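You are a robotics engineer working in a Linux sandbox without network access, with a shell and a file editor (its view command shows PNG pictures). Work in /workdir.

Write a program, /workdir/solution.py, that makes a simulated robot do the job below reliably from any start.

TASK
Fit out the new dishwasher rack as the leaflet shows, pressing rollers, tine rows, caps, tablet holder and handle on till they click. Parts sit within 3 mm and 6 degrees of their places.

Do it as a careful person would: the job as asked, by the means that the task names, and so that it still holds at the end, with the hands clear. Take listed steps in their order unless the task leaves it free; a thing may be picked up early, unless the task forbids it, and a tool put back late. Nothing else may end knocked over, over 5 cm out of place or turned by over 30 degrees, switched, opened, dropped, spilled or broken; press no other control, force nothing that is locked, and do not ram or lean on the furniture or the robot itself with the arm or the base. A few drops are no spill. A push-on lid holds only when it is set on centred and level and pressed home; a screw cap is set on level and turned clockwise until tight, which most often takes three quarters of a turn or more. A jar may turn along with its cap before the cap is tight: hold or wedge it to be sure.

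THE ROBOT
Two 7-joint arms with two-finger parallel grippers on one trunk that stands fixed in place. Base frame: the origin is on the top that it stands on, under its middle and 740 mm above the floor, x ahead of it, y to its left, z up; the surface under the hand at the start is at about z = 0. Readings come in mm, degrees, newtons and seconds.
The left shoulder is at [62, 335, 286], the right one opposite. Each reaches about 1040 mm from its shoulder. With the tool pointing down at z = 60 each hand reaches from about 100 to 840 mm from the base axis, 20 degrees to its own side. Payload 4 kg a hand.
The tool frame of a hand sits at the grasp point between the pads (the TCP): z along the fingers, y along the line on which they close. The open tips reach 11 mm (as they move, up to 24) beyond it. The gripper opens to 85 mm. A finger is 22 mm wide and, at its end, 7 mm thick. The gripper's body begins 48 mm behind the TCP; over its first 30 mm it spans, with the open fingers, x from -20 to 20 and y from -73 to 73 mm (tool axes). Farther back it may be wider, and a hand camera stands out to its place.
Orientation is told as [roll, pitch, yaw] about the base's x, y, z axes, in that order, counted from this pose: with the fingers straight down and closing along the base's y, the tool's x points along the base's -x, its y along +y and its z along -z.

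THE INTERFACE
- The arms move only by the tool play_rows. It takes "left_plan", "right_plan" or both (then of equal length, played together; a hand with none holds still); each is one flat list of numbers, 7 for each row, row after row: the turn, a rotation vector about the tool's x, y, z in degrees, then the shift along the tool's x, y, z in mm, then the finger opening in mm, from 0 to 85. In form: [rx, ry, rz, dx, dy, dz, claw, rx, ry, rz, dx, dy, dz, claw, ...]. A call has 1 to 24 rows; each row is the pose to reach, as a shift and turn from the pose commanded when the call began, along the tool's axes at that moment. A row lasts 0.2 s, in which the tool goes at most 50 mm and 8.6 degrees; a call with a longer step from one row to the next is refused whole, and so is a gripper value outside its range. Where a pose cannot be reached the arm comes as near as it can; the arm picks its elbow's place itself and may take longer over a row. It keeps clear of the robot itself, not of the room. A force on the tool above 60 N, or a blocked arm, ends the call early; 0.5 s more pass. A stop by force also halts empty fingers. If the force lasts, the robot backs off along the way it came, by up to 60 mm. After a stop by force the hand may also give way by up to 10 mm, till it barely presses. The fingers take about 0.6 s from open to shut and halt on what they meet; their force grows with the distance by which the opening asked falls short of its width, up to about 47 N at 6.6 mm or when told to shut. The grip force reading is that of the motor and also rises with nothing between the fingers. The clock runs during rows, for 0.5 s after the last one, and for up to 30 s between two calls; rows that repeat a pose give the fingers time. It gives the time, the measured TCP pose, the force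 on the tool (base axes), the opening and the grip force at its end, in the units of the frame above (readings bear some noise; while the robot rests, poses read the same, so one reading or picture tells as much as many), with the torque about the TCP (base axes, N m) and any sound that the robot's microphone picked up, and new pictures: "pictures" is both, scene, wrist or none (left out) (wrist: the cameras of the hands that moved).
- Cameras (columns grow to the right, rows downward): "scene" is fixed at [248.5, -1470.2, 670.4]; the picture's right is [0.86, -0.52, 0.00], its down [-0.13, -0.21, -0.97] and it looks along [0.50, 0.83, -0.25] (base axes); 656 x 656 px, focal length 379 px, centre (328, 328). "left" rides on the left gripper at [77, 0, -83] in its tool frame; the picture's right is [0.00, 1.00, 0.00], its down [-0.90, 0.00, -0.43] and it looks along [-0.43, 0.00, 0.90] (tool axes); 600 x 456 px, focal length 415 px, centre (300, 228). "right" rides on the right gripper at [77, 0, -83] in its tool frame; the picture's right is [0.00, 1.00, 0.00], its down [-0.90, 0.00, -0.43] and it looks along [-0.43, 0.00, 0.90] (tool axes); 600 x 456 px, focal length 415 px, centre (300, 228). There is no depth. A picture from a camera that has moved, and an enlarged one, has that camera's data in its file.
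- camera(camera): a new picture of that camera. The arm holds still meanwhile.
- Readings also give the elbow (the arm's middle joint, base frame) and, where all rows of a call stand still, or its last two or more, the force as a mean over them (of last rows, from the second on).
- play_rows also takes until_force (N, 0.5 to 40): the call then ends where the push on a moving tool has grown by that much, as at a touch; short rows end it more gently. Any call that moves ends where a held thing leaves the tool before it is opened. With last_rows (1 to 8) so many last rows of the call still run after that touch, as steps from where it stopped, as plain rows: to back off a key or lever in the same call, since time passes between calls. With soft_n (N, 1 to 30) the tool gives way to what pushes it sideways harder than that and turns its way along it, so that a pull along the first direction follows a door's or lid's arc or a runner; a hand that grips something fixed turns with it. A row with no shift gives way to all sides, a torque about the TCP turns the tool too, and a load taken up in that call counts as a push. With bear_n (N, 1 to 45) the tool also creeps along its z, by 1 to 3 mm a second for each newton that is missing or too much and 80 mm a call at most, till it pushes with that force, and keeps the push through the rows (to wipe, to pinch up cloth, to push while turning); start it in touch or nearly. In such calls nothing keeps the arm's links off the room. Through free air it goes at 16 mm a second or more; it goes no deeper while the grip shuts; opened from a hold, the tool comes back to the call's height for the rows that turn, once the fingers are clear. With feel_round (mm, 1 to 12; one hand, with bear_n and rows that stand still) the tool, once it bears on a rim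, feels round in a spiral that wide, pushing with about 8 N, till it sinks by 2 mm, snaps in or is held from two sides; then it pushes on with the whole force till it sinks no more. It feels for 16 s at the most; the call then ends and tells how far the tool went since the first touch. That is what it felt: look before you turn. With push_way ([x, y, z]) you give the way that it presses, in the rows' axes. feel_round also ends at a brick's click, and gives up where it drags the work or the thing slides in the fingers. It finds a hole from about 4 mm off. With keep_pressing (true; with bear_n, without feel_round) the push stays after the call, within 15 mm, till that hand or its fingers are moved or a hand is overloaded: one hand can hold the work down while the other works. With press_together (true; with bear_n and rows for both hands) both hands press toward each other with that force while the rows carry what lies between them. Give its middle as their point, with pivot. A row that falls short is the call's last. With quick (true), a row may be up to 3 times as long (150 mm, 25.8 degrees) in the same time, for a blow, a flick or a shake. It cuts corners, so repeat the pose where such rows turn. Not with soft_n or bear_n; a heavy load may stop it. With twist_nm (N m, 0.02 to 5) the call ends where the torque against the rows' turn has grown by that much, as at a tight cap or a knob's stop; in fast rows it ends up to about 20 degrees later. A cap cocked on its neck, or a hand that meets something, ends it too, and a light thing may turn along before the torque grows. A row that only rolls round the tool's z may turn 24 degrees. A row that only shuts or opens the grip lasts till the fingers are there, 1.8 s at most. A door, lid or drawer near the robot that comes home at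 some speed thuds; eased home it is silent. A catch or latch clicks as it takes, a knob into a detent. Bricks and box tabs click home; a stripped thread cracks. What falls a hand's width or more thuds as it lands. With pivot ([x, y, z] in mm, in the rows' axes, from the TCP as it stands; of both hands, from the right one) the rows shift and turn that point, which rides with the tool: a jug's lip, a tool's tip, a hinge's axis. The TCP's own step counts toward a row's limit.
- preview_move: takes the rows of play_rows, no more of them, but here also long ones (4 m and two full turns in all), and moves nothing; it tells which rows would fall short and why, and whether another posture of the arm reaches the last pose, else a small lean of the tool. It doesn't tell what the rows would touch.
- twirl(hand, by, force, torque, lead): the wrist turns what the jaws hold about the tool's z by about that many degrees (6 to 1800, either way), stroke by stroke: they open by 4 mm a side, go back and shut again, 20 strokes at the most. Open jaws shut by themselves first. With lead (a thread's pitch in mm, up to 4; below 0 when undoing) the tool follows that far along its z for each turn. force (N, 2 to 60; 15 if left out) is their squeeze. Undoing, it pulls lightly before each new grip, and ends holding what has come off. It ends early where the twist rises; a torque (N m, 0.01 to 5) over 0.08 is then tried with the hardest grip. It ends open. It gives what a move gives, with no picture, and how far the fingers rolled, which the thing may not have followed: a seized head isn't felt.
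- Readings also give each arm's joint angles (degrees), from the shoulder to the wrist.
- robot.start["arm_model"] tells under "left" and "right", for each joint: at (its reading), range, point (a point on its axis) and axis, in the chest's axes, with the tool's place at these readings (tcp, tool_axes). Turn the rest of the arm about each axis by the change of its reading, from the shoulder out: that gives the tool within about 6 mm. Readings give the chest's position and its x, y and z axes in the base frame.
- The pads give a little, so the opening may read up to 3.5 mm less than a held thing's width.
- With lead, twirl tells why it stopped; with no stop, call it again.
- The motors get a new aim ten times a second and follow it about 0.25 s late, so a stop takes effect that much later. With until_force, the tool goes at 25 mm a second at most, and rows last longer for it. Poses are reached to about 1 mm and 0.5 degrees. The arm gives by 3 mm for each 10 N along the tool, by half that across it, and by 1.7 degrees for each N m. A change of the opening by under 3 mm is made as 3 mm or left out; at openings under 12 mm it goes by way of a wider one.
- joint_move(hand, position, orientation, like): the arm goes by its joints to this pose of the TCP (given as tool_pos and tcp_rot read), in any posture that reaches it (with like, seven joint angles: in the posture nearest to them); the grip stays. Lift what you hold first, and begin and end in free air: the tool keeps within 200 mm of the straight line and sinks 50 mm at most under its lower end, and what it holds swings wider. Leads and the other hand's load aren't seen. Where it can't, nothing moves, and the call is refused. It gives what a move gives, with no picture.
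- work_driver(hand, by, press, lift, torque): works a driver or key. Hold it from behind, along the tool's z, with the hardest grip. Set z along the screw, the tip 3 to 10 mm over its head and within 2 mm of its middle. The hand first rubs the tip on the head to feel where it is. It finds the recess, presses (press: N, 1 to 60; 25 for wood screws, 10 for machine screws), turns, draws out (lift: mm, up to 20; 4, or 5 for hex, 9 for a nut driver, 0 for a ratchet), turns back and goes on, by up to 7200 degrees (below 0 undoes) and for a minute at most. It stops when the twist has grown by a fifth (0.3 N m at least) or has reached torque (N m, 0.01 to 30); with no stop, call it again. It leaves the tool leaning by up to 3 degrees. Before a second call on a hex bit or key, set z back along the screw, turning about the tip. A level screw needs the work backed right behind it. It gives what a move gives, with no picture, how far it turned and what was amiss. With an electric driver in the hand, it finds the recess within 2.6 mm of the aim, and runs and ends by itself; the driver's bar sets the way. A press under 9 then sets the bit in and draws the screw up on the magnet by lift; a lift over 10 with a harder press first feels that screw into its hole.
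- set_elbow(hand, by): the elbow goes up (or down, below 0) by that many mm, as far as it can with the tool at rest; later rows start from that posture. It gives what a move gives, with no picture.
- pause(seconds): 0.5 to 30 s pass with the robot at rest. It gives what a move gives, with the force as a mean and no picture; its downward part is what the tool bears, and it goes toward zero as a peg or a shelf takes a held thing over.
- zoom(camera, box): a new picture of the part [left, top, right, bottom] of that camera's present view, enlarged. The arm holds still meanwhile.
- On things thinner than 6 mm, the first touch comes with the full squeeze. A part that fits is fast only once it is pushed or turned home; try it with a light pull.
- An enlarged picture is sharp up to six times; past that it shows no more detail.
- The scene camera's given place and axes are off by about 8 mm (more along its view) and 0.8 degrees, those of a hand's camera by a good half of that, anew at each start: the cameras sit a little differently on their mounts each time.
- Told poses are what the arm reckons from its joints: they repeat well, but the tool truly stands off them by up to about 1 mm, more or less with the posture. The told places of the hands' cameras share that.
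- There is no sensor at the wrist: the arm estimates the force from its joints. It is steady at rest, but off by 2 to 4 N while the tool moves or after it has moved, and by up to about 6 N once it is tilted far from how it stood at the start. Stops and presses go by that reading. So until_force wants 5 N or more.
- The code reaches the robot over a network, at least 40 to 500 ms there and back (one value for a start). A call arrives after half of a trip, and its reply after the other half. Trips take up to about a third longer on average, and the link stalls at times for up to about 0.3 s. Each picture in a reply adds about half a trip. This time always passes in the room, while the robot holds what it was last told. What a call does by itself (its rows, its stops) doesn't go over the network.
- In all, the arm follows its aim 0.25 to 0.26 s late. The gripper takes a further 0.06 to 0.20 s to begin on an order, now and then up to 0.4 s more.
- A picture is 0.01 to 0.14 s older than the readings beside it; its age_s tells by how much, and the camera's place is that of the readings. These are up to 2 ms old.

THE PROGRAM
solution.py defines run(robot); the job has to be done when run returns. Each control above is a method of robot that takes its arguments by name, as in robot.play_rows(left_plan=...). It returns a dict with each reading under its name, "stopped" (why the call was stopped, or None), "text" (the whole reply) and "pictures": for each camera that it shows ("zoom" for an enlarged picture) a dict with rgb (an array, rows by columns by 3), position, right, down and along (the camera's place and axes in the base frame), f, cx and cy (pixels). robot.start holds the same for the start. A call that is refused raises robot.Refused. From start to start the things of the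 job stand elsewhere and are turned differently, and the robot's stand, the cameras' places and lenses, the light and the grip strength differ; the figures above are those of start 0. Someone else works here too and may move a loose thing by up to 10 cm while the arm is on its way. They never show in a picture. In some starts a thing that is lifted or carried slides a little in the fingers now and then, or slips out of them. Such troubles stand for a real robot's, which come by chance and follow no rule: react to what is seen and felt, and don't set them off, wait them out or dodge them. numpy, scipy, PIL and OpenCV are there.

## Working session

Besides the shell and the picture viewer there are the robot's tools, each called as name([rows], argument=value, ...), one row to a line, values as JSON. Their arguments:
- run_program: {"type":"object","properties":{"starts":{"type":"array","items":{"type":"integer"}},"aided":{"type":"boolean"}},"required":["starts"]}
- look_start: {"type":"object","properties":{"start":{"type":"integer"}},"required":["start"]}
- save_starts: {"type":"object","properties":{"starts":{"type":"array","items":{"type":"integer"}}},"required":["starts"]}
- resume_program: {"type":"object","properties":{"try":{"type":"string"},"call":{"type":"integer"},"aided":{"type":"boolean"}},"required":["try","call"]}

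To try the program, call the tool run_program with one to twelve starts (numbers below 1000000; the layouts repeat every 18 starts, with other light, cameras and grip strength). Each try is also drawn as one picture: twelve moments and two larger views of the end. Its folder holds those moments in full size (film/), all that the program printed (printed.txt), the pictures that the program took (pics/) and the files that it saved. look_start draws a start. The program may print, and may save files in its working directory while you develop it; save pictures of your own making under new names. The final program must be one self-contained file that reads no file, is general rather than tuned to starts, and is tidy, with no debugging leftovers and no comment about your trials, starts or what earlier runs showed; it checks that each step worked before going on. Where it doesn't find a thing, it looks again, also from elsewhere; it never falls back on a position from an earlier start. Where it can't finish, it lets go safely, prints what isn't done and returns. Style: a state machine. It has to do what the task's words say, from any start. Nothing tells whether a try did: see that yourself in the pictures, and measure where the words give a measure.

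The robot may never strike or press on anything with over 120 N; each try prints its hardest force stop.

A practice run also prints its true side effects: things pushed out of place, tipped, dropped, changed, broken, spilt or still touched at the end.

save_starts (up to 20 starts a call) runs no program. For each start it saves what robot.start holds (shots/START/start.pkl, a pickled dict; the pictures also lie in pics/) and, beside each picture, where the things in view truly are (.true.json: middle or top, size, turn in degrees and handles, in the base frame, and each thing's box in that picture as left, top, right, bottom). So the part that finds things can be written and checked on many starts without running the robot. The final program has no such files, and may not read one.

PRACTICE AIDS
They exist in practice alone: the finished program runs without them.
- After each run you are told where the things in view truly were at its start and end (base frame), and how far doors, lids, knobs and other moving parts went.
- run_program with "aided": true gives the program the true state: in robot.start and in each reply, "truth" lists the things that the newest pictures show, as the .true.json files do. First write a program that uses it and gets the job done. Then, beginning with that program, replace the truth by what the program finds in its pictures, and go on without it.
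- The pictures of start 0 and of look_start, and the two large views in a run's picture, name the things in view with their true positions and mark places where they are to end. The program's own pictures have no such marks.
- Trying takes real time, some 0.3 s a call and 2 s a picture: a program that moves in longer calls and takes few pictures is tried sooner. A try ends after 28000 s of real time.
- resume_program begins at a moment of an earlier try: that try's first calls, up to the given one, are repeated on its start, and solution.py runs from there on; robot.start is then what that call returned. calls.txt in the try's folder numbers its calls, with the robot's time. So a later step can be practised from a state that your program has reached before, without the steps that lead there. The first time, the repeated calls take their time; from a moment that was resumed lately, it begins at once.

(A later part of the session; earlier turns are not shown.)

run_program(starts=[39,52,43,36,45,60,61,62], aided=true)

```text
start 39: the program ran to its end; ended at 2709 s after 1449 calls; force stops 0; side effects: none; picture: runs/034_start39/film.png
truly, at the start (base frame, mm): wire rack frame middle [463.0, 385.0, 44.0], turned 45.0 degrees; cutlery holder middle [663.0, 529.0, 35.0], turned 45.0 degrees; cutlery divider middle [722.0, 589.0, 45.0], turned 45.0 degrees; tine row middle [371.0, -10.0, 30.0], turned 45.0 degrees; tine row middle [334.0, 26.0, 30.0], turned 45.0 degrees; tine row middle [298.0, 63.0, 30.0], turned 45.0 degrees; tine row middle [261.0, 100.0, 30.0], turned 45.0 degrees; rack handle middle [198.0, 168.0, 13.0], turned 55.0 degrees; roller clip middle [764.0, 410.0, 21.0], turned 45.0 degrees; roller clip middle [802.0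, 449.0, 21.0], turned 45.0 degrees; roller clip middle [841.0, 488.0, 21.0], turned 45.0 degrees; prong cap middle [451.0, 62.0, 11.0], turned -125.0 degrees; prong cap middle [445.0, 117.0, 11.0], turned -137.0 degrees; prong cap middle [342.0, 190.0, 11.0], turned 80.0 degrees; prong cap middle [281.0, 202.0, 11.0], turned 72.0 degrees; prong cap middle [420.0, 101.0, 11.0], turned -6.0 degrees
truly, at the end (base frame, mm): wire rack frame middle [462.0, 385.0, 44.0], turned 45.0 degrees; cutlery holder middle [502.0, 476.0, 41.0], turned 44.0 degrees; cutlery divider middle [501.0, 477.0, 55.0], turned 44.0 degrees; tine row middle [382.0, 402.0, 36.0], turned -135.0 degrees; tine row middle [413.0, 370.0, 36.0], turned 45.0 degrees; tine row middle [444.0, 339.0, 36.0], turned 45.0 degrees; tine row middle [475.0, 308.0, 36.0], turned 45.0 degrees; rack handle middle [534.0, 312.0, 63.0], turned 45.0 degrees; roller clip middle [306.0, 327.0, 19.0], turned -132.0 degrees; roller clip middle [399.0, 233.0, 19.0], turned 45.0 degrees; roller clip middle [615.0, 446.0, 19.0], turned -136.0 degrees; roller clip middle [523.0, 540.0, 19.0], turned 45.0 degrees; prong cap middle [422.0, 494.0, 87.0], turned -32.0 degrees; prong cap middle [398.0, 470.0, 87.0], turned -30.0 degrees; prong cap middle [349.0, 423.0, 87.0], turned -44.0 degrees; prong cap middle [325.0, 399.0, 87.0], turned 40.0 degrees
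roller clip: it slipped out
roller clip: it did not go on its seat
fitted a roller clip
roller clip: it slipped out
fitted a roller clip
fitted a roller clip
roller clip: it slid in the fingers
fitted a roller clip
fitted a tine row
fitted a tine row
fitted a tine row
fitted a tine row
fitted a prong cap
fitted a prong cap
fitted a prong cap
fitted a prong cap
fitted a prong cap
fitted a prong cap
fitted a tablet holder
fitted a cutlery holder
fitted a cutlery divider
fitted a handle
the rack is fitted out

start 52: the program ran to its end; ended at 2381 s after 1335 calls; force stops 0; side effects: none; picture: runs/034_start52/film.png
truly, at the start (base frame, mm): wire rack frame middle [494.0, 360.0, 44.0], turned -134.0 degrees; cutlery holder middle [663.0, 529.0, 35.0], turned 45.0 degrees; cutlery divider middle [722.0, 589.0, 45.0], turned 45.0 degrees; tine row middle [371.0, -10.0, 30.0], turned 45.0 degrees; tine row middle [334.0, 26.0, 30.0], turned 45.0 degrees; tine row middle [298.0, 63.0, 30.0], turned 45.0 degrees; tine row middle [261.0, 100.0, 30.0], turned 45.0 degrees; rack handle middle [146.0, 204.0, 9.0], turned 12.0 degrees; roller clip middle [764.0, 410.0, 21.0], turned 45.0 degrees; roller clip middle [802.0, 449.0, 21.0], turned 45.0 degrees; roller clip middle [841.0, 488.0, 21.0], turned 45.0 degrees; roller clip middle [827.0, 690.0, 9.0], turned -146.0 degrees; prong cap middle [427.0, 83.0, 11.0], turned 108.0 degrees; prong cap middle [324.0, 230.0, 11.0], turned -101.0 degrees; prong cap middle [298.0, 187.0, 11.0], turned 118.0 degrees; prong cap middle [385.0, 208.0, 7.0], turned 128.0 degrees
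truly, at the end (base frame, mm): wire rack frame middle [492.0, 362.0, 44.0], turned -134.0 degrees; cutlery holder middle [456.0, 270.0, 41.0], turned -134.0 degrees; cutlery divider middle [457.0, 269.0, 55.0], turned 47.0 degrees; tine row middle [572.0, 347.0, 36.0], turned 46.0 degrees; tine row middle [540.0, 377.0, 36.0], turned -134.0 degrees; tine row middle [509.0, 408.0, 36.0], turned -134.0 degrees; tine row middle [477.0, 438.0, 36.0], turned -134.0 degrees; rack handle middle [418.0, 433.0, 63.0], turned -134.0 degrees; roller clip middle [552.0, 515.0, 19.0], turned -134.0 degrees; roller clip middle [646.0, 424.0, 19.0], turned -134.0 degrees; roller clip middle [340.0, 297.0, 19.0], turned -134.0 degrees; roller clip middle [435.0, 205.0, 19.0], turned -134.0 degrees; prong cap middle [535.0, 253.0, 87.0], turned -150.0 degrees; prong cap middle [629.0, 351.0, 87.0], turned -110.0 degrees; prong cap middle [582.0, 302.0, 87.0], turned 166.0 degrees; prong cap middle [606.0, 327.0, 87.0], turned 121.0 degrees
fitted a roller clip
fitted a roller clip
fitted a roller clip
fitted a roller clip
fitted a tine row
fitted a tine row
fitted a tine row
fitted a tine row
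fitted a prong cap
fitted a prong cap
fitted a prong cap
fitted a prong cap
fitted a prong cap
fitted a prong cap
fitted a tablet holder
fitted a cutlery holder
fitted a cutlery divider
fitted a handle
the rack is fitted out

start 43: the program ran to its end; ended at 2590 s after 1207 calls; force stops 0; side effects: none; picture: runs/034_start43/film.png
truly, at the start (base frame, mm): wire rack frame middle [459.0, 400.0, 44.0], turned 41.0 degrees; cutlery holder middle [663.0, 529.0, 35.0], turned 45.0 degrees; cutlery divider middle [722.0, 589.0, 45.0], turned 45.0 degrees; tine row middle [371.0, -10.0, 30.0], turned 45.0 degrees; tine row middle [334.0, 26.0, 30.0], turned 45.0 degrees; tine row middle [298.0, 63.0, 30.0], turned 45.0 degrees; tine row middle [261.0, 100.0, 30.0], turned 45.0 degrees; rack handle middle [198.0, 127.0, 15.0], turned 45.0 degrees; roller clip middle [764.0, 410.0, 21.0], turned 45.0 degrees; roller clip middle [802.0, 449.0, 21.0], turned 45.0 degrees; roller clip middle [841.0, 488.0, 21.0], turned 45.0 degrees; roller clip middle [965.0, 544.0, 9.0], turned 60.0 degrees; prong cap middle [460.0, 95.0, 11.0], turned 168.0 degrees; prong cap middle [423.0, 134.0, 11.0], turned -93.0 degrees; prong cap middle [272.0, 173.0, 11.0], turned -123.0 degrees; prong cap middle [450.0, 57.0, 11.0], turned -160.0 degrees
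truly, at the end (base frame, mm): wire rack frame middle [458.0, 401.0, 44.0], turned 40.0 degrees; cutlery holder middle [505.0, 490.0, 41.0], turned 40.0 degrees; cutlery divider middle [504.0, 491.0, 55.0], turned 40.0 degrees; tine row middle [380.0, 424.0, 36.0], turned -140.0 degrees; tine row middle [408.0, 391.0, 36.0], turned -140.0 degrees; tine row middle [437.0, 357.0, 36.0], turned -140.0 degrees; tine row middle [465.0, 324.0, 36.0], turned 40.0 degrees; rack handle middle [525.0, 323.0, 63.0], turned -140.0 degrees; roller clip middle [384.0, 255.0, 19.0], turned 40.0 degrees; roller clip middle [298.0, 355.0, 19.0], turned -140.0 degrees; roller clip middle [616.0, 451.0, 19.0], turned -140.0 degrees; prong cap middle [323.0, 426.0, 87.0], turned 10.0 degrees; prong cap middle [297.0, 404.0, 87.0], turned 36.0 degrees; tablet holder middle [567.0, 415.0, 24.0], turned 81.0 degrees; leaflet middle [261.0, 550.0, 133.0], turned 46.0 degrees; parts tray middle [311.0, 92.0, 6.0], turned 45.0 degrees
fitted a roller clip
fitted a roller clip
fitted a roller clip
fitted a roller clip
fitted a tine row
fitted a tine row
fitted a tine row
fitted a tine row
fitted a prong cap
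fitted a prong cap
fitted a prong cap
fitted a prong cap
fitted a prong cap
fitted a prong cap
fitted a tablet holder
fitted a cutlery holder
fitted a cutlery divider
fitted a handle
the rack is fitted out

start 36: the program ran to its end; ended at 2904 s after 1429 calls; force stops 0; side effects: none; picture: runs/034_start36/film.png
truly, at the start (base frame, mm): wire rack frame middle [462.0, 394.0, 44.0], turned 46.0 degrees; cutlery holder middle [663.0, 529.0, 35.0], turned 45.0 degrees; cutlery divider middle [723.0, 588.0, 45.0], turned 45.0 degrees; tine row middle [371.0, -11.0, 30.0], turned 45.0 degrees; tine row middle [334.0, 26.0, 30.0], turned 45.0 degrees; tine row middle [298.0, 63.0, 30.0], turned 45.0 degrees; tine row middle [260.0, 126.0, 12.0], turned -124.0 degrees; rack handle middle [167.0, 130.0, 13.0], turned -143.0 degrees; roller clip middle [764.0, 410.0, 21.0], turned 45.0 degrees; roller clip middle [803.0, 449.0, 21.0], turned 45.0 degrees; roller clip middle [841.0, 488.0, 21.0], turned 45.0 degrees; roller clip middle [945.0, 568.0, 9.0], turned -127.0 degrees; prong cap middle [435.0, 117.0, 11.0], turned 173.0 degrees; prong cap middle [447.0, 68.0, 11.0], turned -172.0 degrees; prong cap middle [522.0, 96.0, 7.0], turned -4.0 degrees; prong cap middle [369.0, 192.0, 11.0], turned -58.0 degrees
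truly, at the end (base frame, mm): wire rack frame middle [460.0, 392.0, 44.0], turned 46.0 degrees; cutlery holder middle [497.0, 486.0, 41.0], turned 46.0 degrees; cutlery divider middle [497.0, 488.0, 55.0], turned 44.0 degrees; tine row middle [411.0, 377.0, 36.0], turned 46.0 degrees; tine row middle [443.0, 346.0, 36.0], turned 46.0 degrees; tine row middle [475.0, 316.0, 36.0], turned 46.0 degrees; tine row middle [380.0, 407.0, 36.0], turned -134.0 degrees; rack handle middle [534.0, 321.0, 63.0], turned 46.0 degrees; roller clip middle [401.0, 239.0, 19.0], turned 46.0 degrees; roller clip middle [305.0, 330.0, 19.0], turned -135.0 degrees; roller clip middle [611.0, 458.0, 19.0], turned -134.0 degrees; roller clip middle [516.0, 549.0, 19.0], turned 46.0 degrees; prong cap middle [370.0, 452.0, 87.0], turned -59.0 degrees; prong cap middle [299.0, 378.0, 87.0], turned -14.0 degrees; prong cap middle [393.0, 476.0, 87.0], turned -44.0 degrees; prong cap middle [417.0, 501.0, 87.0], turned -44.0 degrees
roller clip: it did not go on its seat
fitted a roller clip
roller clip: the fingers did not close on it
roller clip: it is not where it was seen
fitted a roller clip
fitted a roller clip
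fitted a roller clip
fitted a tine row
fitted a tine row
fitted a tine row
fitted a tine row
fitted a prong cap
fitted a prong cap
fitted a prong cap
fitted a prong cap
fitted a prong cap
fitted a prong cap
fitted a tablet holder
fitted a cutlery holder
fitted a cutlery divider
fitted a handle
the rack is fitted out

start 45: the program ran to its end; ended at 2459 s after 1249 calls; force stops 0; side effects: none; picture: runs/034_start45/film.png
truly, at the start (base frame, mm): wire rack frame middle [452.0, 397.0, 44.0], turned 38.0 degrees; cutlery holder middle [663.0, 529.0, 35.0], turned 45.0 degrees; cutlery divider middle [723.0, 588.0, 45.0], turned 45.0 degrees; tine row middle [371.0, -11.0, 30.0], turned 45.0 degrees; tine row middle [334.0, 26.0, 30.0], turned 45.0 degrees; tine row middle [298.0, 63.0, 30.0], turned 45.0 degrees; tine row middle [261.0, 100.0, 30.0], turned 45.0 degrees; rack handle middle [198.0, 127.0, 15.0], turned 45.0 degrees; roller clip middle [764.0, 410.0, 21.0], turned 45.0 degrees; roller clip middle [803.0, 449.0, 21.0], turned 45.0 degrees; roller clip middle [841.0, 488.0, 21.0], turned 45.0 degrees; roller clip middle [908.0, 501.0, 13.0], turned 108.0 degrees; prong cap middle [450.0, 142.0, 7.0], turned 122.0 degrees; prong cap middle [277.0, 176.0, 11.0], turned 78.0 degrees; prong cap middle [378.0, 145.0, 14.0], turned 45.0 degrees; prong cap middle [397.0, 109.0, 11.0], turned -62.0 degrees
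truly, at the end (base frame, mm): wire rack frame middle [455.0, 395.0, 44.0], turned 39.0 degrees; cutlery holder middle [503.0, 482.0, 41.0], turned -141.0 degrees; cutlery divider middle [502.0, 482.0, 55.0], turned 37.0 degrees; tine row middle [378.0, 420.0, 36.0], turned -141.0 degrees; tine row middle [405.0, 386.0, 36.0], turned -141.0 degrees; tine row middle [432.0, 351.0, 36.0], turned -141.0 degrees; tine row middle [460.0, 317.0, 36.0], turned 39.0 degrees; rack handle middle [519.0, 315.0, 63.0], turned 39.0 degrees; roller clip middle [376.0, 250.0, 19.0], turned 37.0 degrees; roller clip middle [294.0, 354.0, 19.0], turned -142.0 degrees; roller clip middle [614.0, 440.0, 19.0], turned 39.0 degrees; roller clip middle [532.0, 543.0, 19.0], turned 39.0 degrees; prong cap middle [427.0, 508.0, 87.0], turned 66.0 degrees; prong cap middle [373.0, 466.0, 87.0], turned -36.0 degrees; prong cap middle [294.0, 402.0, 87.0], turned 99.0 degrees; prong cap middle [400.0, 487.0, 87.0], turned -65.0 degrees
fitted a roller clip
fitted a roller clip
fitted a roller clip
fitted a roller clip
fitted a tine row
fitted a tine row
fitted a tine row
fitted a tine row
fitted a prong cap
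fitted a prong cap
fitted a prong cap
fitted a prong cap
fitted a prong cap
fitted a prong cap
fitted a tablet holder
cutlery holder: it slipped out
fitted a cutlery holder
fitted a cutlery divider
fitted a handle
the rack is fitted out

start 60: the program ran to its end; ended at 2404 s after 1334 calls; force stops 0; side effects: none; picture: runs/034_start60/film.png
truly, at the start (base frame, mm): wire rack frame middle [483.0, 329.0, 44.0], turned 123.0 degrees; cutlery holder middle [640.0, 540.0, 35.0], turned 46.0 degrees; cutlery divider middle [699.0, 600.0, 45.0], turned 46.0 degrees; tine row middle [365.0, 1.0, 30.0], turned 46.0 degrees; tine row middle [328.0, 37.0, 30.0], turned 46.0 degrees; tine row middle [290.0, 73.0, 30.0], turned 46.0 degrees; tine row middle [252.0, 109.0, 30.0], turned 46.0 degrees; rack handle middle [133.0, 210.0, 9.0], turned 6.0 degrees; roller clip middle [741.0, 423.0, 21.0], turned 46.0 degrees; roller clip middle [780.0, 462.0, 21.0], turned 46.0 degrees; roller clip middle [818.0, 501.0, 21.0], turned 46.0 degrees; roller clip middle [790.0, 587.0, 13.0], turned -60.0 degrees; prong cap middle [381.0, 172.0, 11.0], turned -96.0 degrees; prong cap middle [437.0, 65.0, 11.0], turned -19.0 degrees; prong cap middle [406.0, 108.0, 11.0], turned 28.0 degrees; prong cap middle [354.0, 161.0, 11.0], turned -1.0 degrees
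truly, at the end (base frame, mm): wire rack frame middle [484.0, 328.0, 44.0], turned 123.0 degrees; cutlery holder middle [403.0, 384.0, 41.0], turned -57.0 degrees; cutlery divider middle [402.0, 384.0, 55.0], turned 122.0 degrees; tine row middle [452.0, 253.0, 36.0], turned -57.0 degrees; tine row middle [489.0, 277.0, 36.0], turned 123.0 degrees; tine row middle [526.0, 301.0, 36.0], turned 123.0 degrees; tine row middle [562.0, 325.0, 36.0], turned 123.0 degrees; rack handle middle [570.0, 384.0, 63.0], turned -57.0 degrees; roller clip middle [621.0, 236.0, 19.0], turned 123.0 degrees; roller clip middle [511.0, 163.0, 19.0], turned 124.0 degrees; roller clip middle [454.0, 490.0, 19.0], turned -57.0 degrees; roller clip middle [344.0, 417.0, 19.0], turned 123.0 degrees; prong cap middle [406.0, 253.0, 87.0], turned 66.0 degrees; prong cap middle [369.0, 310.0, 87.0], turned 48.0 degrees; prong cap middle [388.0, 281.0, 87.0], turned 77.0 degrees; prong cap middle [444.0, 196.0, 87.0], turned 79.0 degrees
fitted a roller clip
fitted a roller clip
fitted a roller clip
fitted a roller clip
fitted a tine row
fitted a tine row
fitted a tine row
fitted a tine row
fitted a prong cap
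fitted a prong cap
fitted a prong cap
fitted a prong cap
fitted a prong cap
fitted a prong cap
fitted a tablet holder
fitted a cutlery holder
fitted a cutlery divider
fitted a handle
the rack is fitted out

start 61: the program ran to its end; ended at 2525 s after 1294 calls; force stops 0; side effects: none; picture: runs/034_start61/film.png
truly, at the start (base frame, mm): wire rack frame middle [459.0, 400.0, 44.0], turned 41.0 degrees; cutlery holder middle [663.0, 529.0, 35.0], turned 45.0 degrees; cutlery divider middle [723.0, 588.0, 45.0], turned 45.0 degrees; tine row middle [371.0, -11.0, 30.0], turned 45.0 degrees; tine row middle [334.0, 26.0, 30.0], turned 45.0 degrees; tine row middle [298.0, 63.0, 30.0], turned 45.0 degrees; tine row middle [261.0, 100.0, 30.0], turned 45.0 degrees; rack handle middle [198.0, 127.0, 15.0], turned 45.0 degrees; roller clip middle [764.0, 410.0, 21.0], turned 45.0 degrees; roller clip middle [803.0, 449.0, 21.0], turned 45.0 degrees; roller clip middle [841.0, 488.0, 21.0], turned 45.0 degrees; roller clip middle [965.0, 544.0, 9.0], turned 60.0 degrees; prong cap middle [460.0, 95.0, 11.0], turned 168.0 degrees; prong cap middle [423.0, 133.0, 11.0], turned -93.0 degrees; prong cap middle [272.0, 173.0, 11.0], turned -123.0 degrees; prong cap middle [451.0, 57.0, 11.0], turned -160.0 degrees
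truly, at the end (base frame, mm): wire rack frame middle [457.0, 401.0, 44.0], turned 41.0 degrees; cutlery holder middle [502.0, 491.0, 41.0], turned 41.0 degrees; cutlery divider middle [501.0, 491.0, 55.0], turned 32.0 degrees; tine row middle [379.0, 423.0, 36.0], turned -139.0 degrees; tine row middle [407.0, 390.0, 36.0], turned -139.0 degrees; tine row middle [436.0, 356.0, 36.0], turned -139.0 degrees; tine row middle [465.0, 323.0, 36.0], turned -139.0 degrees; rack handle middle [524.0, 323.0, 63.0], turned -139.0 degrees; roller clip middle [384.0, 253.0, 19.0], turned 41.0 degrees; roller clip middle [298.0, 353.0, 19.0], turned -139.0 degrees; roller clip middle [614.0, 452.0, 19.0], turned -138.0 degrees; prong cap middle [398.0, 490.0, 87.0], turned -47.0 degrees; prong cap middle [373.0, 468.0, 87.0], turned 70.0 degrees; prong cap middle [347.0, 446.0, 87.0], turned 41.0 degrees; prong cap middle [321.0, 423.0, 87.0], turned 24.0 degrees; prong cap middle [424.0, 512.0, 87.0], turned -64.0 degrees
fitted a roller clip
fitted a roller clip
fitted a roller clip
fitted a roller clip
tine row: it did not go on its seat
fitted a tine row
fitted a tine row
fitted a tine row
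fitted a tine row
fitted a prong cap
fitted a prong cap
fitted a prong cap
fitted a prong cap
fitted a prong cap
fitted a prong cap
fitted a tablet holder
fitted a cutlery holder
fitted a cutlery divider
fitted a handle
the rack is fitted out

start 62: the program ran to its end; ended at 2612 s after 1420 calls; force stops 0; side effects: none; picture: runs/034_start62/film.png
truly, at the start (base frame, mm): wire rack frame middle [528.0, 311.0, 44.0], turned 124.0 degrees; cutlery holder middle [630.0, 514.0, 35.0], turned 49.0 degrees; cutlery divider middle [685.0, 577.0, 45.0], turned 49.0 degrees; tine row middle [366.0, 1.0, 30.0], turned 49.0 degrees; tine row middle [327.0, 35.0, 30.0], turned 49.0 degrees; tine row middle [287.0, 69.0, 30.0], turned 49.0 degrees; tine row middle [248.0, 103.0, 30.0], turned 49.0 degrees; rack handle middle [224.0, 138.0, 13.0], turned -119.0 degrees; roller clip middle [738.0, 402.0, 21.0], turned 49.0 degrees; roller clip middle [774.0, 444.0, 21.0], turned 49.0 degrees; roller clip middle [810.0, 485.0, 21.0], turned 49.0 degrees; roller clip middle [804.0, 708.0, 9.0], turned -109.0 degrees; prong cap middle [455.0, 108.0, 11.0], turned 151.0 degrees; prong cap middle [277.0, 189.0, 11.0], turned -106.0 degrees; prong cap middle [373.0, 175.0, 11.0], turned 7.0 degrees; prong cap middle [290.0, 232.0, 11.0], turned -61.0 degrees
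truly, at the end (base frame, mm): wire rack frame middle [538.0, 312.0, 44.0], turned 126.0 degrees; cutlery holder middle [455.0, 364.0, 41.0], turned -54.0 degrees; cutlery divider middle [454.0, 365.0, 55.0], turned 126.0 degrees; tine row middle [509.0, 236.0, 36.0], turned -54.0 degrees; tine row middle [545.0, 261.0, 36.0], turned 126.0 degrees; tine row middle [581.0, 287.0, 36.0], turned 126.0 degrees; tine row middle [616.0, 313.0, 36.0], turned 126.0 degrees; rack handle middle [622.0, 372.0, 63.0], turned -54.0 degrees; roller clip middle [679.0, 226.0, 19.0], turned 125.0 degrees; roller clip middle [571.0, 149.0, 19.0], turned 126.0 degrees; roller clip middle [502.0, 473.0, 19.0], turned -55.0 degrees; roller clip middle [395.0, 396.0, 19.0], turned 127.0 degrees; prong cap middle [424.0, 289.0, 87.0], turned 65.0 degrees; prong cap middle [464.0, 234.0, 88.0], turned 49.0 degrees; prong cap middle [444.0, 262.0, 87.0], turned 54.0 degrees; prong cap middle [483.0, 206.0, 87.0], turned 80.0 degrees
fitted a roller clip
fitted a roller clip
roller clip: it did not go on its seat
fitted a roller clip
roller clip: it slid in the fingers
fitted a roller clip
fitted a tine row
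fitted a tine row
fitted a tine row
fitted a tine row
fitted a prong cap
prong cap: no way to take it was found
fitted a prong cap
fitted a prong cap
fitted a prong cap
fitted a prong cap
fitted a prong cap
fitted a tablet holder
cutlery holder: it slipped out
cutlery holder: it did not go on its seat
cutlery holder: it did not go on its seat
fitted a cutlery holder
fitted a cutlery divider
fitted a handle
the rack is fitted out
```

```bash
cd /workdir && cat dev/debug.py && cat dev/lg.sh dev/sum.sh && grep -n -i "divider" runs/034_start61/printed.txt | tail -30
```

```text
# ======== debug
import pickle, time, traceback, sys
np.set_printoptions(precision=1,suppress=True,linewidth=200)
DEG=np.array([1,1,1,57.3,57.3,57.3])
LOG=open('log.txt','w')
def log(*a): print(*a,file=LOG,flush=True)
_print=print
def print(*a,**k):
    _print(*a,**k)
    if 'file' not in k: _print('>>>',*a,file=LOG,flush=True)
class Spy:
    def __init__(s,r): s.r=r; s.n=0; s.truth=None; s.start=r.start; s.Refused=r.Refused; s.t=0
    def __getattr__(s,k):
        f=getattr(s.r,k)
        def g(**kw):
            s.n+=1; rep=f(**kw); s.t=rep.get('t',s.t)
            if rep.get('truth'): s.truth=rep['truth']
            if k!='camera' and 'left_tool_pos' in rep:
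                ex={a:b for a,b in rep.items() if (' ' in a and 'joint' not in a and 'chest' not in a and 'so far' not in a and 'mean f' not in a and 'stopped in' not in a and 'allow' not in a) or a in('heard','stopped') and b}
                log('    #%d %s %s n=%d p%s F%s w%.1f/%.0f %s'%(s.n,k[:4],({a:b for a,b in kw.items() if 'plan' not in a} or '') if k!='joint_move' else '',len(kw.get('left_plan',()))//7,np.array(rep['left_tool_pos']),np.array(rep['left_wrist_force']),rep['left_finger_gap'],rep['left_grip_force'],ex or ''))
                j=np.array(rep['left_joint angles']); s.j=j
                if JOB and JOB[0].scene:
                    el=np.array(rep['left_elbow']); d=JOB[0].scene.tall[-1].distance(SHOULDER+np.linspace(.1,1,20)[:,None]*(el-SHOULDER)).min()
                    if d<62 or abs(j[2])>45 and j[1]>45: log('      LINK %.0f j%s'%(d,j))
            elif k=='camera': log('    #%d camera'%s.n)
            return rep
        return g
def nm(b): return getattr(b.kind,'name',b.kind)
_fit=fit
def fit(views,bodies,others=(),reaches=(3.0,1.2,0.6),calibrate=False):
    _fit(views,bodies,others,reaches,calibrate)
    caller=sys._getframe(1).f_code.co_name
    if caller=='refit': caller=sys._getframe(2).f_code.co_name
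    if caller=='tried' and bodies[0].in_hand: caller='held'
    if caller=='tried' and bodies[0].kind=='rack': caller='follow'
    if caller=='follow' and reaches==(10,4) or caller=='held' and sys._getframe(2).f_code.co_name!='has_slid': return
    if caller in('fitted',) or (caller=='tried' and sys._getframe(3).f_code.co_name!='inspect' and sys._getframe(4).f_code.co_name!='inspect' and sys._getframe(5).f_code.co_name!='inspect'): return
    for b in bodies:
        if caller=='update' and b.support>.7: continue
        ex=''
        if caller=='tried': ex='z%s hol %s'%(b.pose[:3,2],np.array([(1 if m[3] else -1)*h*100 for v in views for m in b.shape.marks for h in [v.unevenness(b,m,[])] if h is not None]))
        log('      fit %s %s sup %.2f n%d d%s at%s %s'%(caller,nm(b),b.support,b.seen,difference(b.pose,b.anchor)*DEG,b.middle(),ex))
def desc(kind,p):
    if not p: return 'NONE'
    a,b=p.start@p.grip,p.end@p.grip
    f=lambda t:'%d%s/%d'%(angle_between(t[:3,2],-Z),'u' if t[2,0]>0 else 'd',abs(np.degrees(np.arcsin(t[2,1]))))
    return '%s%.1f h%d %s>%s g%d,%d part-in-tool %s pick %s place %s'%('S' if p.is_seating else 'r%d:'%kind.nearest_rest(p.end)[0],p.cost,kind.holds.index(p.hold),f(a),f(b),p.start_gap,p.end_gap,apply(inverse(p.grip),p.hold.middle),a[:3,3],b[:3,3])
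_picture=Hand.picture
def picture(self):
    v=_picture(self); v.n=self.robot.n; v.gap=self.width; SEEN.append(v); return v
Hand.picture=picture
SEEN=[]; JOB=[]
def lite(b): return None if b is None else (nm(b),b.pose,b.in_hand)
def run(robot):
    robot=Spy(robot); job=Job(robot); JOB.append(job); state=job.park; t0=time.process_time(); R=[]
    if ONLY: job.open_seats=[s for s in job.open_seats if s[0] in ONLY]
    try:
        while state:
            name=state.__name__; log('== %s  #%d t=%.0f cpu=%.0f'%(name,robot.n,robot.t,time.process_time()-t0))
            held=job.hand.held
            state=job.advance(state)
            if name=="prepare" and state==job.grasp: log("   plan",desc(job.kind,job.plan))
            if (name=='judge' or name=='press_on' and state==job.release) and job.hand.held: log('   off goal',name[0],difference(job.hand.tool,job.goal())*DEG,job.hand.heard)
            if name=='survey' and job.scene: log('   cam',difference(job.hand.camera.mount,job.hand.camera.told)*DEG,job.hand.camera.lens,[(nm(b)[-4:],round(b.support,2)) for b in job.scene.bodies() ])
            if name in('inspect','verify','count') and robot.truth and job.part:
                T=robot.truth['things'] if isinstance(robot.truth,dict) else robot.truth
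                t=min(T,key=lambda t:norm(job.part.middle()-t['centre'])); log('   truth',t['name'],job.part.middle()-t['centre'],t['tilt'],'mine %.0f'%angle_between(job.part.pose[:3,2],Z),t['foot_top_z'])
            if job.scene:
                c=job.hand.camera
                R.append(dict(state=name,n=robot.n,views=[(v.n,v.gap,v.tool) for v in SEEN],cam=(c.told,c.mount,c.lens,c.cast),loose=[lite(b) for b in job.scene.loose],fitted=[lite(b) for b in job.scene.fitted],big=[lite(b) for b in [job.scene.rack,*job.scene.trays,*job.scene.tall]],held=lite(job.hand.held or held),part=lite(job.part),seats=len(job.open_seats)))
                pickle.dump(R,open('rec.pkl','wb'))
            del SEEN[:]
            if STOP and len(job.open_seats)<=STOP: break
    except Exception:
        log(traceback.format_exc()); _print(traceback.format_exc()[-700:])
STOP=0; ONLY=None
#!/bin/bash
# usage: lg.sh run from to [all]
f=$(ls -d /workdir/runs/$1* | tail -1)/log.txt
awk -v a=$2 -v b=$3 '{ if (match($0,/#[0-9]+/)) n=substr($0,RSTART+1,RLENGTH-1)+0; if (n>=a && n<=b) print }' $f | { [ -z "$4" ] && grep -v "fit tried" || cat; } | sed "s/{'hand': 'left', 'pos[^}]*}//; s/{'left_mean force.*//; s/{'until_force': \([0-9]*\).0}/u\1/; s/{'stopped': .stopped in row \([0-9]*\) (left hand): the force on the tool changed by as much[^'\"]*/TOUCH row \1/; s/ \+/ /g" | sed "s/'hardest press.*//; s/'stops so far.*//; s/.s line, as far.*//" | cut -c1-190
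#!/bin/bash
# compact digest: plans, messages, truth
f=$(ls -d /workdir/runs/$1* | tail -1)/log.txt
awk -v a=${2:-0} -v b=${3:-99999} '{ if (match($0,/#[0-9]+/)) n=substr($0,RSTART+1,RLENGTH-1)+0; if (n>=a && n<=b && ($0 ~ /^>>>|   plan |   truth |off goal|Error|line [0-9]+, in/)) print n, $0 }' $f | sed 's/ part-in-tool.*//; s/ \+/ /g; s/truth [a-z]* /T /' | tr '\n' ';' | sed 's/>>> fitted/\n>>> fitted/g' | sed 's/\[ /[/g; s/ \]/]/g'; echo
18:fitted a cutlery divider
```

```bash
cd /workdir && cat src/20_models.py src/38_kinds.py
```

```text
# ---------------------------------------------------------------- what the things look like

ROLLER_PEGS = [(x, y, 10) for x in (-152, 152) for y in (-66, 66)]
ROW_PLACES = [(-45, y, 10) for y in (-66, -22, 22, 66)]
PRONG_TOPS = [(-122 + 34 * k, 104, 88) for k in range(6)]
CUP_PEG, POCKET, HANDLE_PLACE = (92, -62, 10), (92, 36, 10), (0, -105, 52)
TRAY_SIZE, TRAY_FLOOR, TRAY_RIM, TRAY_WALL = np.array([248.0, 308.0]), 4.0, 12.7, 4.0
LEAFLET_SIZE, LEAFLET_LEAN = (410.0, 294.0), 26.0
BENCH_AXES = turn(Z, 45)
ALONG, ACROSS = BENCH_AXES[:, 0], BENCH_AXES[:, 1]
BENCH_LOW, BENCH_HIGH, BACK_WALL = np.array([0.0, -350.0]), np.array([1300.0, 330.0]), 430.0


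def rack_shape():
    s = Shape("grey", 4.0)
    for x in (-107, 17):
        s.box((x, 0, 4.9), (13.7, 208, 9.8))
        for _, y, z in ROW_PLACES:
            s.post((x, y, z), 4, 9, 1)
    for x, y, z in ROLLER_PEGS:
        inner, outer = (126, 160) if x > 0 else (-113.8, -160)
        s.box(((inner + outer) / 2, y, 5), (abs(outer - inner), 14, 10))
        s.post((x, y, z), 4, 10, 1)
    s.box((93, 0, 5), (66, 208, 10))
    s.post(CUP_PEG, 5, 8, 1)
    s.box((0, -105, 48), (90, 14, 8))
    for side in (-1, 1):
        s.box((POCKET[0] + side * 30.85, POCKET[1], 14), (3.2, 108.4, 8))
        s.box((POCKET[0], POCKET[1] + side * 52.6, 14), (58.5, 3.2, 8))
        s.post(np.add(HANDLE_PLACE, side * 34 * X), 4, 9, 1)
        s.rod((-126, side * 104, 48), (126, side * 104, 48), 2.1)
        s.rod((side * 132, -98, 48), (side * 132, 98, 48), 2.1)
    for x, y, z in PRONG_TOPS:
        s.post((x, y, 48), 3, z - 48, 0.8)
    for y in (-88, -44, 0, 44, 88):
        s.rod((-122, y, 5.6), (60, y, 5.6), 1.7)
    for x in (-77.6, -44.6, -11.6, 45.2):
        s.rod((x, -96, 5.6), (x, 96, 5.6), 1.7)
    blocks = copy.deepcopy(s)
    for side in (-1, 1):
        blocks.box((0, side * 101, 25), (266, 10, 50))
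        blocks.box((side * 128.5, 0, 25), (11, 210, 50))
    return s.finish(blocks)


def tray_shape():
    s = Shape("green", 8.0)
    s.box((0, 0, TRAY_RIM / 2), (*TRAY_SIZE, TRAY_RIM), 2.5, corner=11)
    blocks = Shape("green", 40.0)
    blocks.box((0, 0, TRAY_FLOOR / 2), (*TRAY_SIZE, TRAY_FLOOR))
    for side in (-1, 1):
        x, y = side * (TRAY_SIZE - TRAY_WALL) / 2
        blocks.box((x, 0, TRAY_RIM / 2), (TRAY_WALL, TRAY_SIZE[1], TRAY_RIM))
        blocks.box((0, y, TRAY_RIM / 2), (TRAY_SIZE[0], TRAY_WALL, TRAY_RIM))
    return s.finish(blocks)


def leaflet_shape():
    """The board, which leans back from its foot along the x axis, toward y."""
    s = Shape("white", 12.0)
    axes = turn(X, -LEAFLET_LEAN)
    s.box(axes @ (0, 1.5, LEAFLET_SIZE[1] / 2), (LEAFLET_SIZE[0], 3, LEAFLET_SIZE[1]), axes=axes)
    blocks = Shape("white", 60.0)
    for _, y, z in spaced(0, LEAFLET_SIZE[1] + 10, 15)[:, None] * axes[:, 2]:
        blocks.box((0, y + 52, z / 2), (LEAFLET_SIZE[0] + 10, 120, z))
    return s.finish(blocks)


def robot_feet_shape():
    s = Shape("white", 12.0)
    s.post((60, 330, 0), 50, 340)
    s.post((60, -330, 0), 50, 340)
    s.post((0, 0, 0), 70, 170)
    return s.finish()


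def roller_shape():
    s = Shape("black", 1.5)
    s.post((0, 0, 7), 8.5, 26, 2)
    for side in (-1, 1):
        s.post((-7, side * 22, 12), 12, 14, 0.8, X, 0.8)
        s.box((0, side * 10, 13.5), (7, 6, 9))
        for face in (-X, X):
            s.dot(7.4 * face + (0, side * 22, 12), face, 4.3)
    return s.finish()


def row_shape():
    s = Shape("white", 2.0)
    s.box((0, 0, 6.5), (112, 14, 13), 0.8)
    s.box((0, 0, 23.25), (26, 12, 24.5), 1.2)
    for side in (-1, 1):
        s.post((side * 62, 0, 0), 8.5, 15, 2)
        for x, z in ((26, 13), (44, 13), (62, 14.9)):
            s.post((side * x, 0, z), 2.25, 52 - z, 0.7)
    return s.finish()


def cap_shape():
    s = Shape("red", 1.5)
    s.post((0, 0, 0), 7, 19, 2)
    s.mark((0, 0, 0), -Z, 3.9, True)
    s.mark((0, 0, 19), Z, 3.9, False)
    return s.finish()


def cup_shape():
    s = Shape("orange", 2.0)
    s.post((0, 0, 0), 19, 27.7)
    s.circle((0, 0, 27.7), Z, 15.6)
    for out in (X, Y, -X, -Y):
        s.mark(14.5 * out + 27.7 * Z, Z, 3.2, True)
        s.mark(14.5 * out, -Z, 3.2, False)
    return s.finish()


def basket_shape():
    s = Shape("blue", 3.0)
    s.box((0, 0, 31), (56, 100, 62), 0.8, corner=4)
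    s.mark((0, 0, 62), Z, 26.5, True)
    s.mark((0, 0, 0), -Z, 26.5, False)
    return s.finish()


def divider_shape():
    s = Shape("yellow", 3.0)
    s.box((0, 0, 27.5), (3, 91, 55), 0.5)
    s.box((0, 0, 27.5), (47, 3, 55), 0.5)
    s.post((0, 0, 53), 8, 29, 2)
    return s.finish()


def handle_shape():
    s = Shape("teal", 2.0)
    s.box((0, 0, 10), (56, 14, 20), 1.2)
    for side in (-1, 1):
        s.post((side * 34, 0, 0), 8.5, 22, 2)
        s.mark((side * 34, 0, 0), -Z, 5.0, True)
        s.mark((side * 34, 0, 22), Z, 5.0, False)
    return s.finish()


OPEN, PAD_WIDTH, PAD_LENGTH, PAD_THICKNESS = 85.0, 22.0, 37.5, 7.3


def finger_tip(gap):
    """How far the fingers reach beyond the TCP: they swing forward as they close."""
    return math.sqrt(57.5 ** 2 - (gap / 2 - 5.6) ** 2) - 34.0


@functools.cache
def finger_shape(gap):
    """The fingers in the tool frame: the pads first, then what backs them, then their links."""
    s = Shape("black", 2.0)
    tip, inside = finger_tip(gap), gap / 2

    def link(side, start, end, width, thickness):
        start, end = np.array([0, side * start[0], start[1]]), np.array([0, side * end[0], end[1]])
        along = unit(end - start)
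        s.box((start + end) / 2, (width, thickness, norm(end - start)), axes=np.column_stack([X, np.cross(along, X), along]))

    for side in (-1, 1):
        s.box((0, side * (inside + PAD_THICKNESS / 2), tip - PAD_LENGTH / 2), (PAD_WIDTH, PAD_THICKNESS, PAD_LENGTH))
    for side in (-1, 1):
        link(side, (inside + 5.5, tip - 7.5), (inside + 11, tip - 13.5), 14, 5)
        link(side, (inside + 9.5, tip - 12), (inside + 9.5, tip - 40), 15, 7)
    s.spacing = 7.0
    for side in (-1, 1):
        link(side, (inside + 3, tip - 46), (inside + 31, tip - 47), 28, 15)
        link(side, (inside + 24, tip - 45), (59, -78 - 0.15 * gap), 28, 14)
        link(side, (inside + 8, tip - 41), (13, -82), 38, 12)
    return s.finish()


@functools.cache
def finger_points(gap):
    """Points on the fingers that stand for them in a test for room, the tips first, and the slack round each."""
    shape = finger_shape(gap)
    slack = np.where(np.arange(len(shape.skin)) < sum(len(shape.surface(k)) for k in range(6)), 0.0, 1.5)
    order = [k for k in np.argsort(-shape.skin[:, 2]) if shape.skin[k, 2] > -85]
    return shape.skin[order].astype(np.float32), slack[order].astype(np.float32)


def finger_corners(gap, pieces=None):
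    return finger_shape(gap).corners[:pieces, ::4].reshape(-1, 3).astype(np.float32)


def palm_shape():
    """The rest of the hand: the gripper's body, the camera on its stalk, the block opposite, and the wrist."""
    s = Shape("black", 9.0)
    s.box((0, 0, -76), (42, 56, 56))
    s.box((0, 0, -87), (42, 130, 36))
    s.box((82.5, 0, -94.5), (26, 26, 26), axes=turn(Y, -25.5))
    s.rod((75, 0, -102), (36, 0, -120), 6)
    s.box((-41, 0, -100), (26, 34, 36))
    s.spacing = 13.0
    s.box((55, 0, -148), (46, 60, 24))
    s.rod((0, 0, -98), (0, 0, -150), 39)
    s.rod((0, 0, -150), (0, 0, -330), 47)
    return s.finish()


RACK, TRAY, LEAFLET, ROBOT_FEET = rack_shape(), tray_shape(), leaflet_shape(), robot_feet_shape()
PALM_POINTS = palm_shape().skin.astype(np.float32)


# ---------------------------------------------------------------- the parts

UPRIGHT, UPSIDE_DOWN = np.eye(3), turn(X, 180)
Y_UP, X_UP = turn(X, 90), turn(Y, -90)
LEAST_PLAY = 2.0


class Hold:
    """A way to take a part: the line on which the pads close, the width there, and the patch that they can touch.

    The patch is a box round the middle; a side of zero makes it a line, as on a cylinder. The margin is kept between
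    the fingers' backs and the part, where they could wedge in it.
    """

    def __init__(self, axis, width, middle, patch, cost=0.0, margin=0.0):
        self.axis, self.width, self.middle, self.cost, self.margin = unit(axis), width, np.array(middle, float), cost, margin
        ticks = [spaced(-size / 2, size / 2, 1.0) for size in patch]
        self.patch = self.middle + np.stack(np.meshgrid(*ticks), -1).reshape(-1, 3)
        self.is_line = np.count_nonzero(patch) == 1
        self.gap, self.shut = int(min(round(width + 2 * LEAST_PLAY), OPEN)), round(width - 2)
        self.has_play = self.gap - width > LEAST_PLAY

    def grips(self, shape):
        """The tool's poses, in the part's frame, that hold it well, and their costs."""
        across = frame_along(self.axis)[:, 0]
        far = np.linalg.norm(self.patch - self.middle, axis=1).max()
        tip, step = finger_tip(self.shut), max(1.5, far / 8)
        tools = []
        for angle in np.arange(0, 360, 7.5):
            z = turn(self.axis, angle) @ across
            axes = np.column_stack([np.cross(self.axis, z), self.axis, z])
            tools += [pose(self.middle + axes @ (aside, 0, depth - tip), axes)
                      for depth in np.arange(16, -far, -step) for aside in (-8, -5, -2.5, 0, 2.5, 5, 8)]
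        tools = np.array(tools)
        patch = (self.patch - tools[:, None, :3, 3]) @ tools[:, :3, :3]
        held = (np.abs(patch[..., 0]) < PAD_WIDTH / 2 - 0.5) & (patch[..., 2] < tip - 0.5) & (patch[..., 2] > tip - PAD_LENGTH)
        span = held.sum(1) if self.is_line else np.sqrt(held.sum(1))
        centre = (patch * held[..., None]).sum(1) / np.maximum(held.sum(1), 1)[:, None]
        middle = ((self.middle - tools[:, None, :3, 3]) @ tools[:, :3, :3])[:, 0]
        cost = (self.cost + np.interp(span, (4, 6, 12), (8, 2.1, 0)) + 0.06 * np.abs(centre[:, 0])
                + 0.04 * np.abs(middle[:, 0]) + 0.3 * np.maximum(centre[:, 2] - tip + 5, 0))
        tools, cost = tools[span >= 4], cost[span >= 4]
        points = np.vstack([finger_points(self.gap)[0], PALM_POINTS])
        points = points[points[:, 2] > -55]
        inner = (np.abs(points[:, 1]) < self.gap / 2 + 0.1) & (points[:, 2] > finger_tip(self.gap) - PAD_LENGTH - 0.1)
        room = np.zeros((len(tools), 2))
        for k in range(0, len(tools), 100):
            distance = shape.room(placed(tools[k:k + 100], points), self.margin + 2)
            room[k:k + 100] = np.column_stack([distance[:, inner].min(1), distance[:, ~inner].min(1) - self.margin])
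        fits = (room[:, 0] > (self.gap - self.width) / 2 - 0.4) & (room[:, 1] > -0.1)
        tools, cost = tools[fits], (cost + 0.6 * (2 - room[:, 1]))[fits]
        return np.vstack([tools, tools @ pose(rotation=turn(Z, 180))]), np.tile(cost, 2)


class Kind:
    """A kind of part: its shape, the ways in which it rests and is held, and its seats on the rack or on its host.

    Its rests are listed by how many quarter turns they are from upright, and topples tells how unlikely it is to be
    found upside down. Its seat begins to guide it at the height lead above home, and lets it sink freely to below snug.
    One that clicks has a crown: the height at which the fingertips can press on it, and their gap for that.
    """

    def __init__(self, name, shape, rests, holds, seats, lead, snug, crown=None, is_round=False, topples=0.15, host=None):
        self.name, self.shape, self.holds, self.host = name, shape, holds, host
        self.lead, self.snug, self.crown, self.is_round, self.topples = lead, snug, crown, is_round, topples
        self.rests = [pose((0, 0, -(shape.skin @ r[2]).min()), r) for r in rests]
        self.seats = [pose(seat) for seat in seats]
        self.spins = np.array([pose(rotation=turn(Z, a)) for a in range(0, 360, 15 if is_round else 180)])
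        self.area = min(silhouette(apply(rest, shape.corners)[..., :2] + 100, (200, 200)).sum() for rest in self.rests)

    def grips(self):
        """All its grips: the tool's poses, the costs, and the number of each one's hold."""
        found = [hold.grips(self.shape) for hold in self.holds]
        return (*(np.concatenate(column) for column in zip(*found)),
                np.concatenate([np.full(len(f[0]), k) for k, f in enumerate(found)]))

    def same_turn(self, a, b):
        """The angle between two of its poses, less what its symmetry allows."""
        if self.is_round:
            return angle_between(a[:3, 2], b[:3, 2])
        return min(apart(a @ spin, b)[1] for spin in self.spins)

    def is_at(self, where, seat):
        return norm(apply(where, self.shape.middle) - apply(seat, self.shape.middle)) < 2.9 and self.same_turn(where, seat) < 5.5

    def stands_on(self, where, seat, slack=1.0):
        """Whether it is so far onto a seat, and so true to it, that a push from above will take it home."""
        off = apply(where, self.shape.middle) - apply(seat, self.shape.middle)
        righted = pose(rotation=turn_onto(where[:3, 2], Z) @ where[:3, :3])
        return (norm(off[:2]) < 2.5 * slack and -3 < off[2] < self.snug
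                and angle_between(where[:3, 2], Z) < 8 * slack and self.same_turn(righted, seat) < 4 * slack)

    def end_for_end(self, where):
        return where @ pose(2 * self.shape.middle[2] * Z, UPSIDE_DOWN)

    def resting(self, rest, yaw, spot):
        """Its pose at rest, with its middle above a spot on a level surface."""
        where = pose(rotation=turn(Z, yaw)) @ rest
        return shifted(where, spot - apply(where, self.shape.middle) * [1, 1, 0])

    def nearest_rest(self, where):
        """The number of the rest that a pose comes nearest to, and that pose levelled to it."""
        options = []
        for number, rest in enumerate(self.rests):
            for spin in self.spins:
                up = where[:3, :3] @ spin[:3, :3] @ rest[2, :3]
                options.append((angle_between(up, Z), number, turn_onto(up, Z) @ where[:3, :3] @ spin[:3, :3]))
        _, number, rotation = min(options, key=lambda option: option[0])
        return number, pose(apply(where, self.shape.middle) - rotation @ self.shape.middle, rotation)

    def yaws(self, rest, step):
        """The turns about the vertical that look different in this way of resting."""
        if abs(rest[2, 2]) < 0.9:
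            return np.arange(0, 360, step)
        return [0] if self.is_round else np.arange(0, 180, step)


ROLLER = Kind(
    "roller clip", roller_shape(), [UPRIGHT, X_UP, UPSIDE_DOWN],
    [Hold(X, 17, (0, 0, 20), (0, 0, 22)), Hold(Y, 68, (0, 0, 12), (12, 0, 0)), Hold(Y, 17, (0, 0, 27), (0, 0, 8), 1)]
    + [Hold(turn(X, angle) @ Z, 24, (0, 22, 12), (12, 0, 0), 1) for angle in (-30, 0, 30)],
    [np.subtract(peg, 7 * Z) for peg in ROLLER_PEGS], 10, 5.2, (33, 0))
ROW = Kind(
    "tine row", row_shape(), [UPRIGHT, Y_UP],
    [Hold(Y, 12, (0, 0, 25), (24, 0, 18)), Hold(X, 56.5, (0, 0, 36), (0, 0, 30), 3, margin=2.5),
     Hold(Z, 35.5, (0, 0, 17.75), (24, 10, 0))],
    ROW_PLACES, 9, 7.0, (35.5, 0))
CAP = Kind(
    "prong cap", cap_shape(), [UPRIGHT, Y_UP, UPSIDE_DOWN],
    [Hold(X, 14, (0, 0, 9), (0, 0, 16)), Hold(Z, 19, (0, 0, 9.5), (9, 9, 0))],
    [np.subtract(top, 11 * Z) for top in PRONG_TOPS], 11, 5.2, (19, 0), is_round=True, topples=0.0)
CUP = Kind(
    "tablet holder", cup_shape(), [UPRIGHT, Y_UP, UPSIDE_DOWN],
    [Hold(X, 38, (0, 0, 14), (0, 0, 26)), Hold(Z, 28, (0, 0, 14), (26, 26, 0), 1)],
    [CUP_PEG], 8, 8.8, (27.7, 26), is_round=True)
BASKET = Kind(
    "cutlery holder", basket_shape(), [UPRIGHT, Y_UP, X_UP],
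    [Hold(X, 56, (0, 0, 44), (0, 30, 34)), Hold(X, 56, (0, 34, 31), (0, 24, 30), 2), Hold(Z, 62, (18, 0, 31), (20, 30, 0), 2)],
    [POCKET], 8, 3.5)
DIVIDER = Kind(
    "cutlery divider", divider_shape(), [UPRIGHT, X_UP @ turn(Z, 27.3), X_UP @ turn(Z, -27.3)],
    [Hold(turn(Z, angle) @ X, 16, (0, 0, 69), (0, 0, 22)) for angle in (0, 63, 90, 117)],
    [3 * Z], 59, 3.5, host=BASKET)
HANDLE = Kind(
    "handle", handle_shape(), [UPRIGHT, Y_UP, UPSIDE_DOWN],
    [Hold(Y, 14, (0, 0, 10), (24, 0, 18)), Hold(X, 85, (0, 0, 10), (0, 0, 19), 3), Hold(Z, 20, (0, 0, 10), (24, 10, 0))],
    [HANDLE_PLACE], 9, 7.0, (20, 0))
LEAFLET_ORDER = [ROLLER, ROW, CAP, CUP, BASKET, DIVIDER, HANDLE]
```

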